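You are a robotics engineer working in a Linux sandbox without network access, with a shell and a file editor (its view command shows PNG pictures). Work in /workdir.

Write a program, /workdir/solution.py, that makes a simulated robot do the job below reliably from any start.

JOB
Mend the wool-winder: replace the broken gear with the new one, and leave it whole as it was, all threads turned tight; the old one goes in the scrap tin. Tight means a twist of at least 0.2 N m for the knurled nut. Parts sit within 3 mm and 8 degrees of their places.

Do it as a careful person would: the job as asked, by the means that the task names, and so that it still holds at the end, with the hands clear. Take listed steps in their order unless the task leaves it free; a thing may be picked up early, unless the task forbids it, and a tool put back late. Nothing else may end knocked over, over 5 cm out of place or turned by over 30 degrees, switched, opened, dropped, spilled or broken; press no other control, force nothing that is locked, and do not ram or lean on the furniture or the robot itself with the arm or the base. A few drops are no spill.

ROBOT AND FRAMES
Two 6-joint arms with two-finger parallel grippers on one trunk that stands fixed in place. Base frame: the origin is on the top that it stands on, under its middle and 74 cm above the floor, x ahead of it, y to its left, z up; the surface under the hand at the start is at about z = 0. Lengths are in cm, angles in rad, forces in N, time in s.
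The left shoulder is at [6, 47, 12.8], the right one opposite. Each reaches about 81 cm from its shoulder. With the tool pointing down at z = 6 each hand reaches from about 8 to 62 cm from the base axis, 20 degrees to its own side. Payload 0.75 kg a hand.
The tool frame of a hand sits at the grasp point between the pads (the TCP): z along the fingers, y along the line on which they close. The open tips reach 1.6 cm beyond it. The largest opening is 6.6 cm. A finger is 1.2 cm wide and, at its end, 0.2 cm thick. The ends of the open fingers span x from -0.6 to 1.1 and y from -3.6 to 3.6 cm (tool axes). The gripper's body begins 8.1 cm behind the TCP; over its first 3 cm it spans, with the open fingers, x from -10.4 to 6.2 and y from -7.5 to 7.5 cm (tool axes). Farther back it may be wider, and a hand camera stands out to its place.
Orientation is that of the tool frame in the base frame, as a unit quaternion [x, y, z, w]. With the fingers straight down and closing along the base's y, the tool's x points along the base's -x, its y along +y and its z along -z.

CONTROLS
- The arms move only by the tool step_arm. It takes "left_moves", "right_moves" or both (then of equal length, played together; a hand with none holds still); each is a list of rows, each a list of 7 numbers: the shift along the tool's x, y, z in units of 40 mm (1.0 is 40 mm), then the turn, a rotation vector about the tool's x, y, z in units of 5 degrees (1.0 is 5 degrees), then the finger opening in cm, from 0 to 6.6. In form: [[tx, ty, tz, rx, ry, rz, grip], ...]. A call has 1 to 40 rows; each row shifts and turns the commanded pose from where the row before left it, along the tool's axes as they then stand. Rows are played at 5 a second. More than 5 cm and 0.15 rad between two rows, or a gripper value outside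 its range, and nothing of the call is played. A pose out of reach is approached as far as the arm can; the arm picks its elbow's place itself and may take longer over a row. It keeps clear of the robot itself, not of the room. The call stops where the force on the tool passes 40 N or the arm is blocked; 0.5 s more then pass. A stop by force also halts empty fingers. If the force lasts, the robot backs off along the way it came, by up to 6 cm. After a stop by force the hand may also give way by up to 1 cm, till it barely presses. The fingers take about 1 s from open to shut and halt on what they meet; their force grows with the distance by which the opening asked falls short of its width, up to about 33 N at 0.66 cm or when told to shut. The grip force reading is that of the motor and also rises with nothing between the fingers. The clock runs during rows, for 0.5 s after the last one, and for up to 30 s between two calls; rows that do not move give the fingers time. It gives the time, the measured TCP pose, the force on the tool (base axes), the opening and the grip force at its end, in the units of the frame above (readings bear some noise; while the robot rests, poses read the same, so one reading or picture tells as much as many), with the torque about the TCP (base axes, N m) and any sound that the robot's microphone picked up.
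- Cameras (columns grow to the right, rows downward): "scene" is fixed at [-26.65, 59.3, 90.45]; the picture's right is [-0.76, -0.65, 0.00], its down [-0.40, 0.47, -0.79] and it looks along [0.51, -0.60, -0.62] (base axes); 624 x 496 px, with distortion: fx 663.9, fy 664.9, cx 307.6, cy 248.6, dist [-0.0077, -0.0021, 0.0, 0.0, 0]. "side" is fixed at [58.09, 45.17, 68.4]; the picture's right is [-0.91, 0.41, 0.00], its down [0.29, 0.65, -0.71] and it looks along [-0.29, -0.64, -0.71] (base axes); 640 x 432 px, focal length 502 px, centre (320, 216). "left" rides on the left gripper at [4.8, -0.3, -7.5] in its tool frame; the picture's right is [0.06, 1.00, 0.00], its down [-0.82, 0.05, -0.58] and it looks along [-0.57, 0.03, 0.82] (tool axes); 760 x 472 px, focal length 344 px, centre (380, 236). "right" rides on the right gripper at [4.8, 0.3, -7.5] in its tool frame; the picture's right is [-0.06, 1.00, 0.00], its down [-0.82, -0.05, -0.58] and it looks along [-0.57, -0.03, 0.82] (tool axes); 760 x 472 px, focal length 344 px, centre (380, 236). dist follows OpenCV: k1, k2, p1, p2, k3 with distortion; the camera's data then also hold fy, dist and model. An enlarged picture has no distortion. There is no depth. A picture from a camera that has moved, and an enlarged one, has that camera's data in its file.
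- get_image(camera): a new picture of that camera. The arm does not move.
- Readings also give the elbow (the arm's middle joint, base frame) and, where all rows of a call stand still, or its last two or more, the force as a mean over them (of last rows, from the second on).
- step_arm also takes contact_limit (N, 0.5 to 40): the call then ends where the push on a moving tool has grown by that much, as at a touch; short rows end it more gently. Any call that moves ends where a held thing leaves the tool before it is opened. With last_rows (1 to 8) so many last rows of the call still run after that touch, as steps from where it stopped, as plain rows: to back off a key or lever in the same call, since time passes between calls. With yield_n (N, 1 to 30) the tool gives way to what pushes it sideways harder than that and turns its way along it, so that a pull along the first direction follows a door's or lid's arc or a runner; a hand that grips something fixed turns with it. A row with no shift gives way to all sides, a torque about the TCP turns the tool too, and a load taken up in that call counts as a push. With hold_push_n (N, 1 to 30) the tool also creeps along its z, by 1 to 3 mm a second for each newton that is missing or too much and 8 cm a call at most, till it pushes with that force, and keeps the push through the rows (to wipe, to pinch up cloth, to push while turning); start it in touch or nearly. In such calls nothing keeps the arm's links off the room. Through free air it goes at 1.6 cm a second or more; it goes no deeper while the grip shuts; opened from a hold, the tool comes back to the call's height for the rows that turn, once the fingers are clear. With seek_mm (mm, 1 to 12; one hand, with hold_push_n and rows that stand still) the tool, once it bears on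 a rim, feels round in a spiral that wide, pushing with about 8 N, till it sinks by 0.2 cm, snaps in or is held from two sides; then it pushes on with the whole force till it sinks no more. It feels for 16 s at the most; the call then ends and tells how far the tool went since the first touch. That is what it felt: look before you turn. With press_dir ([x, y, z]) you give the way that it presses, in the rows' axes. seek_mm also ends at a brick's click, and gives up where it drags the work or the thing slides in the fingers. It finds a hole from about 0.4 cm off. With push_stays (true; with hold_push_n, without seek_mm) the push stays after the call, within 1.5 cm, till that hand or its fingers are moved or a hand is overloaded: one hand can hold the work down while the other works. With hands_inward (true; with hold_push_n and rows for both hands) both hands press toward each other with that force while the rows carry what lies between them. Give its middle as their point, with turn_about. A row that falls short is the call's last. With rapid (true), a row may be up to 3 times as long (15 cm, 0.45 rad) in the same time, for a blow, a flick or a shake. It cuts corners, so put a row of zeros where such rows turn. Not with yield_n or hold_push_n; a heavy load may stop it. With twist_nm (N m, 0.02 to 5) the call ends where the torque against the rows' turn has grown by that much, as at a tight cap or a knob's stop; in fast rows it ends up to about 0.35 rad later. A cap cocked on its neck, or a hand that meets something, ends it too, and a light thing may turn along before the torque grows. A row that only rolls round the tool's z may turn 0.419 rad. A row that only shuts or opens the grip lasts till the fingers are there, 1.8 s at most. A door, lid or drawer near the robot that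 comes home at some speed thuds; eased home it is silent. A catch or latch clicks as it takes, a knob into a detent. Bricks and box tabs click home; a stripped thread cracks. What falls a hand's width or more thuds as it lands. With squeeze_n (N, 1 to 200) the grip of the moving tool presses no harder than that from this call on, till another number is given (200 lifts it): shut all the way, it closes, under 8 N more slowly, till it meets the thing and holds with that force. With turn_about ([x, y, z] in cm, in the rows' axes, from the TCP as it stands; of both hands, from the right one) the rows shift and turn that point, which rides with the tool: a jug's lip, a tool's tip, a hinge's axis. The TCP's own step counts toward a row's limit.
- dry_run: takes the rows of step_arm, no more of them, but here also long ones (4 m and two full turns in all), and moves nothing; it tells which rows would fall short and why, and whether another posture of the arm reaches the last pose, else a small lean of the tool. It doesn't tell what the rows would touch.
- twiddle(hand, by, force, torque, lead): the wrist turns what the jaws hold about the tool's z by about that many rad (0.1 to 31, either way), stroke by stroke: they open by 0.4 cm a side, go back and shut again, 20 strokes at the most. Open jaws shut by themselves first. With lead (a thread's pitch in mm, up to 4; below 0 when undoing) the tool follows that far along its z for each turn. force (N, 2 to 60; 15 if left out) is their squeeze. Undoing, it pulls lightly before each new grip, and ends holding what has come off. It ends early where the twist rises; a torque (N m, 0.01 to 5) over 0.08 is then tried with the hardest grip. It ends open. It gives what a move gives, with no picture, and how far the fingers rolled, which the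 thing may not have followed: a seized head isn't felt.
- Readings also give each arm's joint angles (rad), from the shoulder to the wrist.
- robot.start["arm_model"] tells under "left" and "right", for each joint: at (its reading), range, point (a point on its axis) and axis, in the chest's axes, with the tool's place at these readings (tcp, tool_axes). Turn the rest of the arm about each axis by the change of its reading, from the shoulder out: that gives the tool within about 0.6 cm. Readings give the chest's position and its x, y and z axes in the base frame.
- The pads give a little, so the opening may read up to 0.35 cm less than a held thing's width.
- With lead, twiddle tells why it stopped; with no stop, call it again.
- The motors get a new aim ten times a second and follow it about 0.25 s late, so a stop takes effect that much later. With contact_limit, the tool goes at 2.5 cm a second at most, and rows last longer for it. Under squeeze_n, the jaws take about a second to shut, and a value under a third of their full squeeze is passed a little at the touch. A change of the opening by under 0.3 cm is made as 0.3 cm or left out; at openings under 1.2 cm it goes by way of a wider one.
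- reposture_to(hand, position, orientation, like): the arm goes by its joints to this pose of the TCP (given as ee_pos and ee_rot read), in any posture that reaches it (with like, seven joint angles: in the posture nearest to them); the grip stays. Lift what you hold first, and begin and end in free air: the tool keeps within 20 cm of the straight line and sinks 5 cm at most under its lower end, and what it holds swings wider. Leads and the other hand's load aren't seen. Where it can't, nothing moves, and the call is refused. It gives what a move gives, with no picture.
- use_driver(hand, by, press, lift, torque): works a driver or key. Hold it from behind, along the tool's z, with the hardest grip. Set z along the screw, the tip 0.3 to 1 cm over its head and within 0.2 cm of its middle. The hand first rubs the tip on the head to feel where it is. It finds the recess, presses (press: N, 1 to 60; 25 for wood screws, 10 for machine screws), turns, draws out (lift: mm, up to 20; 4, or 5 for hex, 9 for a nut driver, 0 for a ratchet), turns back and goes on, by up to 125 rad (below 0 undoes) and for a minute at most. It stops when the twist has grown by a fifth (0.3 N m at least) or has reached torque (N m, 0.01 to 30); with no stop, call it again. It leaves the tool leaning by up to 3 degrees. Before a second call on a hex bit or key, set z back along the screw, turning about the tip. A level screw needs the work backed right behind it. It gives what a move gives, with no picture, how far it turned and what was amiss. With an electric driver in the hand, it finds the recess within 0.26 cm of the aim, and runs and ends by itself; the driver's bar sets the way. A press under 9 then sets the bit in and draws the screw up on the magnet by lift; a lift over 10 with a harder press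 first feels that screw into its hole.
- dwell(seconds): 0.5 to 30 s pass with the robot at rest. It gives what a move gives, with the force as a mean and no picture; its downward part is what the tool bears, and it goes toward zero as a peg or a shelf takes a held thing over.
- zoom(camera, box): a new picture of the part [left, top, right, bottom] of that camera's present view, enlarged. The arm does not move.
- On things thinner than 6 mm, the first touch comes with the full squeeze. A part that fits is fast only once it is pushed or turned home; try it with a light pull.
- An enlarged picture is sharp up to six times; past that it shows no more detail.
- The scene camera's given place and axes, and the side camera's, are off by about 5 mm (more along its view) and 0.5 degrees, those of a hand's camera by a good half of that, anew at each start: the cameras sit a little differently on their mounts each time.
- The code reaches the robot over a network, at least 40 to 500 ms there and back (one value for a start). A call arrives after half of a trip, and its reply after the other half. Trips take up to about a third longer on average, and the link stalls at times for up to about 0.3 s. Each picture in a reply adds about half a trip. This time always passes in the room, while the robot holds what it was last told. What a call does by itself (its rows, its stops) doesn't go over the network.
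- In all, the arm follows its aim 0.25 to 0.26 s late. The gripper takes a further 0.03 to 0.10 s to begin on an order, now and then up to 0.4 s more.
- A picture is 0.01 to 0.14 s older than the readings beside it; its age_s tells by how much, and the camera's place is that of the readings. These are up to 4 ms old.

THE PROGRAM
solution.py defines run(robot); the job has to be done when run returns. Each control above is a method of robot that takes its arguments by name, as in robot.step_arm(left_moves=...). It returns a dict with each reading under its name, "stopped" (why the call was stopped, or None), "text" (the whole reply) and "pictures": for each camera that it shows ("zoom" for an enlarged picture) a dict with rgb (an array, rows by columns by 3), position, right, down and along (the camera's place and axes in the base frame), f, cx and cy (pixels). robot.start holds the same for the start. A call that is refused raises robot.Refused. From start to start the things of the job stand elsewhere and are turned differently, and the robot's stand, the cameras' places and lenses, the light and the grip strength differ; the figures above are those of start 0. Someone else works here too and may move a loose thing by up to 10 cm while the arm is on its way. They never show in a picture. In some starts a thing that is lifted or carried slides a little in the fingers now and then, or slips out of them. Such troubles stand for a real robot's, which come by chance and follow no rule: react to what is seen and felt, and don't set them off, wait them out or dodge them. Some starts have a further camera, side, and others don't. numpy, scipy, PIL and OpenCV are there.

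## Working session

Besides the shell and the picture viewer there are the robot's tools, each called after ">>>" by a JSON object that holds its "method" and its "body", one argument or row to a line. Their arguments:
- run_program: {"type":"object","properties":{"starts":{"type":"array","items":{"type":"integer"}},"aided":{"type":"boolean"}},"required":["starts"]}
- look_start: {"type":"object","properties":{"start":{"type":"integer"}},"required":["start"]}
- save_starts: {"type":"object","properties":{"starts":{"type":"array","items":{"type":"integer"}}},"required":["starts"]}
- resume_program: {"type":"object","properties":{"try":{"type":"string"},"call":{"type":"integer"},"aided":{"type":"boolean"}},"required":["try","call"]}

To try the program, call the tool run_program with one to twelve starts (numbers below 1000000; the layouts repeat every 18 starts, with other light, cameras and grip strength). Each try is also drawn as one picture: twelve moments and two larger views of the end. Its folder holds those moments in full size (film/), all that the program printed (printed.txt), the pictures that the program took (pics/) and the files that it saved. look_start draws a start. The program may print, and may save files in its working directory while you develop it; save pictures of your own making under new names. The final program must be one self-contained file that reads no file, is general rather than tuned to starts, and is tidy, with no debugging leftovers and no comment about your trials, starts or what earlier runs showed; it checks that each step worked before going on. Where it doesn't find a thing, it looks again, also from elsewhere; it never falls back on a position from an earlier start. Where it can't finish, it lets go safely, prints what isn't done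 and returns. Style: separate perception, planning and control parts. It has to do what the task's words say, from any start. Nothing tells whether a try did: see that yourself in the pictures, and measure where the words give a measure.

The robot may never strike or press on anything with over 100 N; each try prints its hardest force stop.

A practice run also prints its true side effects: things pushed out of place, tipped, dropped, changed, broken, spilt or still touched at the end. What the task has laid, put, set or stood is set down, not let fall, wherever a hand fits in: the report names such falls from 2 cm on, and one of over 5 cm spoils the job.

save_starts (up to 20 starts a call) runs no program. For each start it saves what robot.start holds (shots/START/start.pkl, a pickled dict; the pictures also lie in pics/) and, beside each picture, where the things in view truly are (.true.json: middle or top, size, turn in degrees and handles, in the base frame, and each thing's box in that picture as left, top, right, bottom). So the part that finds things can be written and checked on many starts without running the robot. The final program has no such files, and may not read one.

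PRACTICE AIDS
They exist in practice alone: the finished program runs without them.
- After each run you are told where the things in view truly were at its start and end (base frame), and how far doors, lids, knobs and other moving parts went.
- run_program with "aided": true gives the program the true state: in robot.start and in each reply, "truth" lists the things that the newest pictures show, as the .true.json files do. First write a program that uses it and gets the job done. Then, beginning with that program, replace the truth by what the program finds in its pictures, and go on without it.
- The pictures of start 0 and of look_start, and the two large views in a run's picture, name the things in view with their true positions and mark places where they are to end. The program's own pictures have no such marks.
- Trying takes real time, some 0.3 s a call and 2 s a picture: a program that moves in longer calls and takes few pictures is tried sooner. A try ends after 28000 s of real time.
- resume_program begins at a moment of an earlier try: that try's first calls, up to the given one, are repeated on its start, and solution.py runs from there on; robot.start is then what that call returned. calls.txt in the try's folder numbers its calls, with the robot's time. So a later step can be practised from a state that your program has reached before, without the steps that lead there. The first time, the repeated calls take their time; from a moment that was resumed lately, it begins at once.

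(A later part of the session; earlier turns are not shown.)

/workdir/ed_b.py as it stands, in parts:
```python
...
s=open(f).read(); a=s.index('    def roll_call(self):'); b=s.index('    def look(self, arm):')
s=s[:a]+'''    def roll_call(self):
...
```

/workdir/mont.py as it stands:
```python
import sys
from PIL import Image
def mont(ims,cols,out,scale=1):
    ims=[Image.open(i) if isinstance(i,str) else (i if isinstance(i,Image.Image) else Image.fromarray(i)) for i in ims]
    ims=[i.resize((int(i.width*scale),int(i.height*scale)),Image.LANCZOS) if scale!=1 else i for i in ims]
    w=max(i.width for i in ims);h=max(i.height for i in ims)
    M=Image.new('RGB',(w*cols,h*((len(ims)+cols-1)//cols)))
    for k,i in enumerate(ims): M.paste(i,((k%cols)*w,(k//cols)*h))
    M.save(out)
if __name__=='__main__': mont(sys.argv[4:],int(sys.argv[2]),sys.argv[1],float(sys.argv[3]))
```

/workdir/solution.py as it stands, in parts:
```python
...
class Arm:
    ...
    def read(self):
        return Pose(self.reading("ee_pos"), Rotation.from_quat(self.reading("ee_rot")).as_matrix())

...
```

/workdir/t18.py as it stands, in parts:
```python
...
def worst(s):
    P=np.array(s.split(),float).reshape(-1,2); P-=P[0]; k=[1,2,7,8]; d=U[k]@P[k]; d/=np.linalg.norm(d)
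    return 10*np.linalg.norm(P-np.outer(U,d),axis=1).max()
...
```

View /tmp/a.png

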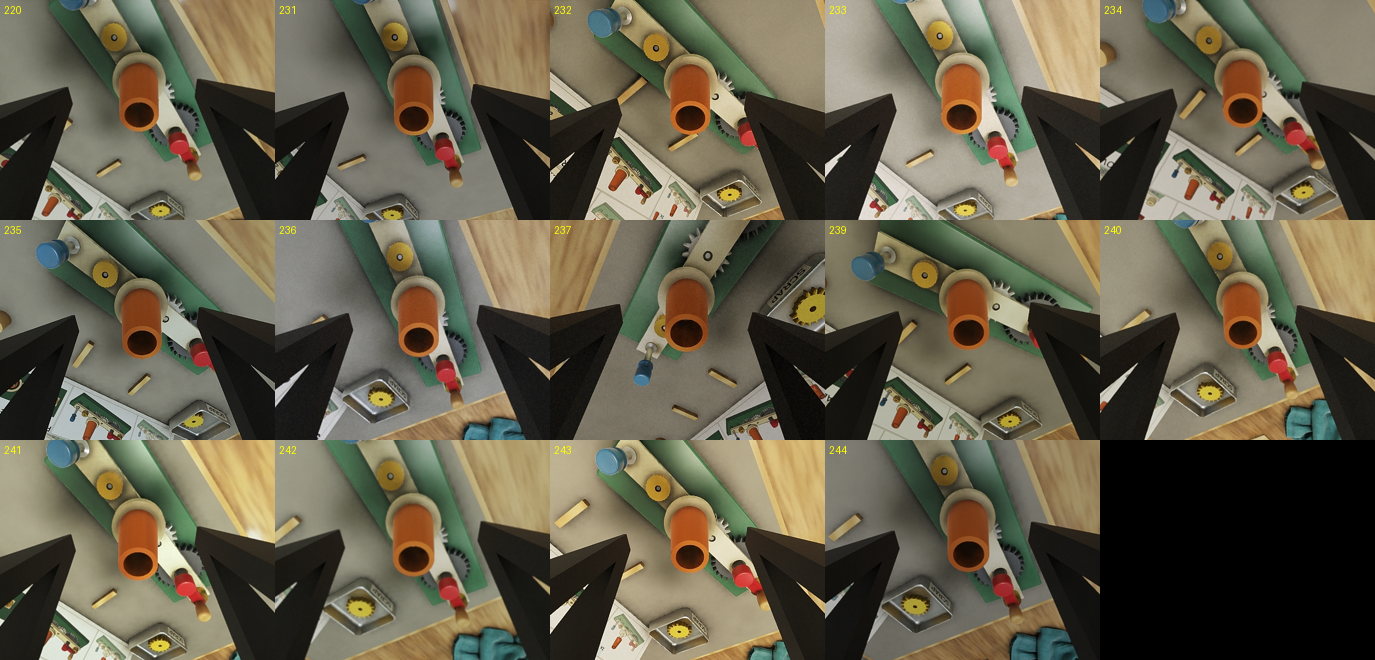

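>>> {"method": "run_program", "body": {
  "starts": [245,246,247,248]
}}

```text
start 245: the program ran to its end; ended at 1279 s after 984 calls; force stops 0; side effects: none; picture: runs/048_start245/film.png
truly, at the start (base frame, cm): winder base middle [26.2, -6.7, 3.5], turned -88.0 degrees; large gear middle [26.0, 0.4, 5.3], turned -88.0 degrees; small gear middle [26.3, -9.8, 5.3], turned -88.0 degrees; new gear middle [37.4, -11.0, 1.5], turned -167.0 degrees; bridge plate middle [26.2, -6.8, 4.6], turned -88.0 degrees; yarn guide middle [26.5, -19.0, 7.3], turned -88.0 degrees; winding cone middle [26.3, -9.8, 11.2], turned -88.0 degrees; knurled nut middle [25.8, 5.3, 5.6], turned -88.0 degrees; knurled nut middle [26.4, -14.8, 5.6], turned -88.0 degrees; push-on crank middle [25.9, 2.4, 8.5], turned -88.0 degrees; push-on turntable middle [26.3, -9.8, 8.7], turned -88.0 degrees; broken gear middle [26.2, -5.6, 3.3], turned -77.0 degrees; scrap tin top [45.3, 17.7, 1.3], turned -90.0 degrees; scrap tin middle [45.3, 17.7, 2.3], turned -90.0 degrees; winder board middle [44.9, -4.8, 1.7], turned -90.0 degrees; winder leaflet middle [60.8, -4.7, 14.2], turned -90.0 degrees
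truly, at the end (base frame, cm): winder base middle [26.1, -6.5, 3.5], turned -88.0 degrees; large gear middle [25.9, 0.6, 5.3], turned -89.0 degrees; small gear middle [26.2, -9.7, 5.3], turned -88.0 degrees; new gear middle [26.1, -5.5, 3.3], turned -120.0 degrees; bridge plate middle [26.2, -6.6, 4.6], turned -88.0 degrees; yarn guide middle [26.6, -18.8, 7.3], turned -90.0 degrees; winding cone middle [26.3, -9.7, 11.2], turned -74.0 degrees; knurled nut middle [25.7, 5.5, 5.6], turned -36.0 degrees; knurled nut middle [26.4, -14.6, 5.6], turned -31.0 degrees; push-on crank middle [25.8, 2.6, 8.5], turned -88.0 degrees; push-on turntable middle [26.2, -9.7, 8.7], turned -89.0 degrees; broken gear middle [45.6, 17.7, 1.9], turned -23.0 degrees; scrap tin top [45.5, 17.9, 1.3], turned -90.0 degrees; small t-shirt middle [31.1, 43.9, 3.2], its own corners (two of the hem, then the upper outer ends) [[23.2, 43.5, 0.1], [30.4, 44.3, 0.1], [36.0, 34.1, 0.1], [25.6, 51.6, 0.1]], the middle of its top edge [39.5, 41.7, 0.5], 20% lying open; salon towel middle [29.1, -62.4, 3.1], its own corners [[23.9, -51.5, 0.3], [31.6, -63.4, 0.3], [25.6, -72.9, 0.3], [33.1, -54.4, 1.2]], 18% lying open; scrap tin middle [45.5, 17.9, 2.3], turned -90.0 degrees
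The crank's nut is tight, at 0.33 N m.
The guide's nut is tight, at 0.43 N m.
The winder is mended.

start 246: the program ran to its end; ended at 1197 s after 1006 calls; force stops 0; side effects: none; picture: runs/048_start246/film.png
truly, at the start (base frame, cm): winder base middle [29.9, -3.2, 3.5], turned -84.0 degrees; large gear middle [29.2, 3.9, 5.3], turned -84.0 degrees; small gear middle [30.2, -6.4, 5.3], turned -84.0 degrees; new gear middle [37.4, -24.5, 1.5], turned 130.0 degrees; bridge plate middle [29.9, -3.3, 4.6], turned -84.0 degrees; yarn guide middle [31.1, -15.4, 7.3], turned -84.0 degrees; winding cone middle [30.2, -6.4, 11.2], turned -84.0 degrees; knurled nut middle [28.8, 8.8, 5.6], turned -84.0 degrees; knurled nut middle [30.7, -11.3, 5.6], turned -84.0 degrees; push-on crank middle [29.0, 5.9, 8.5], turned -84.0 degrees; push-on turntable middle [30.2, -6.4, 8.7], turned -84.0 degrees; broken gear middle [29.9, -2.1, 3.3], turned -73.0 degrees; scrap tin top [45.1, 18.8, 1.3], turned -88.0 degrees; winder board middle [45.3, -3.7, 1.7], turned -88.0 degrees; scrap tin middle [45.1, 18.8, 2.3], turned -88.0 degrees; winder leaflet middle [61.2, -3.2, 14.2], turned -88.0 degrees
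truly, at the end (base frame, cm): winder base middle [29.8, -3.2, 3.5], turned -85.0 degrees; large gear middle [29.1, 3.8, 5.3], turned -86.0 degrees; small gear middle [30.0, -6.4, 5.3], turned -85.0 degrees; new gear middle [29.7, -2.2, 3.3], turned 174.0 degrees; bridge plate middle [29.7, -3.4, 4.6], turned -85.0 degrees; yarn guide middle [30.9, -15.5, 7.3], turned -86.0 degrees; winding cone middle [30.0, -6.4, 11.2], turned -84.0 degrees; knurled nut middle [28.7, 8.8, 5.6], turned -66.0 degrees; knurled nut middle [30.5, -11.3, 5.6], turned -20.0 degrees; push-on crank middle [28.9, 5.8, 8.5], turned -85.0 degrees; push-on turntable middle [30.0, -6.4, 8.7], turned -85.0 degrees; broken gear middle [45.3, 18.9, 1.9], turned -21.0 degrees; scrap tin top [45.1, 18.8, 1.3], turned -88.0 degrees; small t-shirt middle [31.1, 48.9, 3.2], its own corners (two of the hem, then the upper outer ends) [[23.2, 48.5, 0.1], [30.4, 49.3, 0.1], [36.0, 39.1, 0.1], [25.6, 56.6, 0.1]], the middle of its top edge [39.5, 46.7, 0.5], 20% lying open; salon towel middle [29.1, -57.4, 3.1], its own corners [[23.9, -46.5, 0.3], [31.6, -58.4, 0.3], [25.6, -67.9, 0.3], [33.1, -49.4, 1.2]], 18% lying open; scrap tin middle [45.1, 18.8, 2.3], turned -88.0 degrees
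Trouble: a thing is not where it was.
The crank's nut is tight, at 0.33 N m.
The guide's nut is tight, at 0.36 N m.
The winder is mended.

start 247: the program ran to its end; ended at 1427 s after 985 calls; force stops 0; side effects: none; picture: runs/048_start247/film.png
truly, at the start (base frame, cm): winder base middle [29.4, -1.2, 3.5], turned -79.0 degrees; large gear middle [28.1, 5.7, 5.3], turned -79.0 degrees; small gear middle [30.0, -4.4, 5.3], turned -79.0 degrees; new gear middle [38.2, -22.1, 1.5], turned 1.0 degrees; bridge plate middle [29.4, -1.3, 4.6], turned -79.0 degrees; yarn guide middle [31.7, -13.3, 7.3], turned -79.0 degrees; winding cone middle [30.0, -4.4, 11.2], turned -79.0 degrees; knurled nut middle [27.2, 10.6, 5.6], turned -79.0 degrees; knurled nut middle [30.9, -9.2, 5.6], turned -79.0 degrees; push-on crank middle [27.7, 7.7, 8.5], turned -79.0 degrees; push-on turntable middle [30.0, -4.4, 8.7], turned -79.0 degrees; broken gear middle [29.3, -0.2, 3.3], turned -68.0 degrees; scrap tin top [44.7, 18.3, 1.3], turned -88.0 degrees; winder board middle [44.9, -4.2, 1.7], turned -88.0 degrees; scrap tin middle [44.7, 18.3, 2.3], turned -88.0 degrees; winder leaflet middle [60.8, -3.7, 14.2], turned -88.0 degrees
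truly, at the end (base frame, cm): winder base middle [29.1, -1.3, 3.5], turned -80.0 degrees; large gear middle [27.8, 5.7, 5.3], turned -80.0 degrees; small gear middle [29.7, -4.4, 5.3], turned -81.0 degrees; new gear middle [29.0, -0.2, 3.3], turned 68.0 degrees; bridge plate middle [29.1, -1.5, 4.6], turned -80.0 degrees; yarn guide middle [31.3, -13.4, 7.3], turned -79.0 degrees; winding cone middle [29.7, -4.5, 11.2], turned -80.0 degrees; knurled nut middle [27.0, 10.5, 5.6], turned -27.0 degrees; knurled nut middle [30.6, -9.3, 5.6], turned -123.0 degrees; push-on crank middle [27.5, 7.6, 8.5], turned -79.0 degrees; push-on turntable middle [29.7, -4.4, 8.7], turned -78.0 degrees; broken gear middle [44.8, 18.3, 1.9], turned -21.0 degrees; scrap tin top [44.8, 18.3, 1.3], turned -88.0 degrees; small t-shirt middle [31.1, 48.9, 3.2], its own corners (two of the hem, then the upper outer ends) [[23.2, 48.5, 0.1], [30.4, 49.3, 0.1], [36.0, 39.1, 0.1], [25.6, 56.6, 0.1]], the middle of its top edge [39.5, 46.7, 0.5], 20% lying open; salon towel middle [29.1, -57.4, 3.1], its own corners [[23.9, -46.5, 0.3], [31.6, -58.4, 0.3], [25.6, -67.9, 0.3], [33.1, -49.4, 1.2]], 18% lying open; scrap tin middle [44.8, 18.3, 2.3], turned -88.0 degrees
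Trouble: the turntable has been moved.
The crank's nut is tight, at 0.34 N m.
The guide's nut is tight, at 0.33 N m.
The winder is mended.

start 248: the program ran to its end; ended at 1161 s after 1055 calls; force stops 0; side effects: none; picture: runs/048_start248/film.png
truly, at the start (base frame, cm): winder base middle [31.6, -3.2, 3.5], turned -93.0 degrees; large gear middle [31.9, 3.9, 5.3], turned -93.0 degrees; small gear middle [31.4, -6.4, 5.3], turned -93.0 degrees; new gear middle [24.8, -36.0, 1.5], turned 6.0 degrees; bridge plate middle [31.6, -3.3, 4.6], turned -93.0 degrees; yarn guide middle [31.0, -15.5, 7.3], turned -93.0 degrees; winding cone middle [31.4, -6.4, 11.2], turned -93.0 degrees; knurled nut middle [32.2, 8.8, 5.6], turned -93.0 degrees; knurled nut middle [31.2, -11.3, 5.6], turned -93.0 degrees; push-on crank middle [32.0, 5.9, 8.5], turned -93.0 degrees; push-on turntable middle [31.4, -6.4, 8.7], turned -93.0 degrees; broken gear middle [31.7, -2.1, 3.3], turned -81.0 degrees; scrap tin top [46.6, 7.9, 1.3], turned -91.0 degrees; scrap tin middle [46.6, 7.9, 2.3], turned -91.0 degrees; winder board middle [45.9, -14.6, 1.7], turned -91.0 degrees; winder leaflet middle [61.8, -14.7, 14.2], turned -91.0 degrees
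truly, at the end (base frame, cm): winder base middle [31.0, -3.4, 3.5], turned -94.0 degrees; large gear middle [31.6, 3.7, 5.3], turned -95.0 degrees; small gear middle [30.8, -6.6, 5.3], turned -94.0 degrees; new gear middle [31.1, -2.3, 3.3], turned 53.0 degrees; bridge plate middle [31.1, -3.5, 4.6], turned -94.0 degrees; yarn guide middle [30.1, -15.6, 7.3], turned -91.0 degrees; winding cone middle [30.8, -6.5, 11.2], turned -79.0 degrees; knurled nut middle [31.9, 8.6, 5.6], turned -24.0 degrees; knurled nut middle [30.4, -11.5, 5.6], turned -34.0 degrees; push-on crank middle [31.7, 5.7, 8.5], turned -95.0 degrees; push-on turntable middle [30.8, -6.6, 8.7], turned 88.0 degrees; broken gear middle [46.8, 7.7, 1.9], turned -23.0 degrees; scrap tin top [46.6, 7.9, 1.3], turned -91.0 degrees; small t-shirt middle [31.1, 38.9, 3.2], its own corners (two of the hem, then the upper outer ends) [[23.2, 38.5, 0.1], [30.4, 39.3, 0.1], [36.0, 29.1, 0.1], [25.6, 46.6, 0.1]], the middle of its top edge [39.5, 36.7, 0.5], 20% lying open; salon towel middle [29.1, -67.4, 3.1], its own corners [[23.9, -56.5, 0.3], [31.6, -68.4, 0.3], [25.6, -77.9, 0.3], [33.1, -59.4, 1.2]], 18% lying open; folded t-shirt middle [59.9, 45.5, 3.7], turned -89.0 degrees
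The crank's nut is tight, at 0.35 N m.
The guide's nut is tight, at 0.34 N m.
The winder is mended.
```

```bash
cd /workdir
for d in runs/04[678]_*; do cmp -s solution.py $d/solution.py || echo DIFFERS $d; done; ls -d runs/04[678]_* | wc -l
grep -n -E "open\(|pickle|truth|import " solution.py
python3 - <<'E'
from t18 import worst
D={245:"26.1 -6.5 25.9 0.6 26.2 -9.7 26.1 -5.5 26.2 -6.6 26.6 -18.8 26.3 -9.7 25.7 5.5 26.4 -14.6 25.8 2.6 26.2 -9.7",
246:"29.8 -3.2 29.1 3.8 30.0 -6.4 29.7 -2.2 29.7 -3.4 30.9 -15.5 30.0 -6.4 28.7 8.8 30.5 -11.3 28.9 5.8 30.0 -6.4",
247:"29.1 -1.3 27.8 5.7 29.7 -4.4 29.0 -0.2 29.1 -1.5 31.3 -13.4 29.7 -4.5 27.0 10.5 30.6 -9.3 27.5 7.6 29.7 -4.4",
248:"31.0 -3.4 31.6 3.7 30.8 -6.6 31.1 -2.3 31.1 -3.5 30.1 -15.6 30.8 -6.5 31.9 8.6 30.4 -11.5 31.7 5.7 30.8 -6.6"}
print({k:round(float(worst(s)),1) for k,s in D.items()})
import glob,os
from mont import mont
from PIL import Image,ImageDraw
ims=[]
for d in sorted(glob.glob('runs/048_*')):
    f=sorted([x for x in os.listdir(d+'/pics') if x.endswith('png')],key=lambda s:int(s.split('_')[0]))
    im=Image.open(d+'/pics/'+f[-1]).convert('RGB').crop((130,0,630,420)).resize((300,252))
    ImageDraw.Draw(im).text((4,4),d[-3:],fill=(255,255,0)); ims.append(im)
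mont(ims,4,'/tmp/c.png')
E
grep -H -E "Trouble|not all the way|Giving" runs/04[678]_*/printed.txt | sed 's#runs/04._start##; s#/printed.txt##' | cut -c1-90
```

```text
18
14:import contextlib
15:import copy
16:import functools
17:import itertools
19:import cv2
20:import numpy as np
21:from scipy.spatial import cKDTree
22:from scipy.spatial.transform import Rotation
{245: 1.0, 246: 1.5, 247: 1.1, 248: 1.1}
232:Trouble: a thing is not where it was.
233:Trouble: the turntable does not come off.
233:Trouble: a thing has been moved.
234:Trouble: a thing has been moved.
235:Trouble: the turntable has been moved.
235:Trouble: a thing has been moved.
235:Trouble: a thing has been moved.
235:Trouble: stopped in row 1 (right hand): the held thing left the tool; the commanded po
235:Trouble: a thing has been moved.
237:Trouble: stopped in row 6 (left hand): the held thing left the tool; the commanded pos
239:Trouble: a thing has been moved.
241:Trouble: a thing has been moved.
246:Trouble: a thing is not where it was.
247:Trouble: the turntable has been moved.
```

View /tmp/c.png

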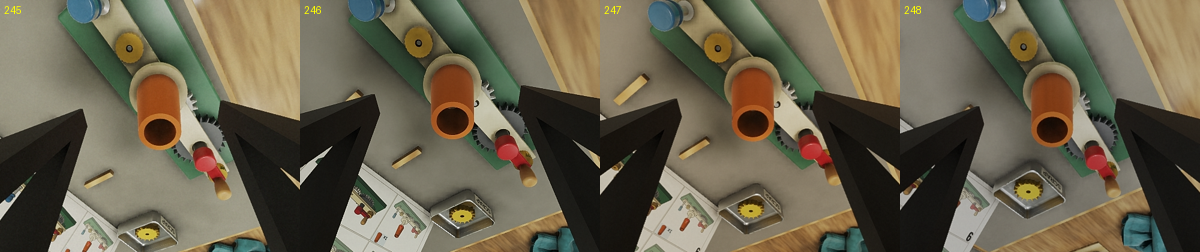

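```bash
cd /workdir && cmp solution.py final_046.py && echo identical && python3 -c "import ast;t=ast.parse(open('solution.py').read());print('run defined:',any(getattr(n,'name','')=='run' for n in t.body))" && wc -l solution.py && (grep -nE "\bopen\(|np\.load|imread|pickle|truth|imwrite" solution.py || echo "no file access or truth use")
```

```text
identical
run defined: True
2504 solution.py
no file access or truth use
```

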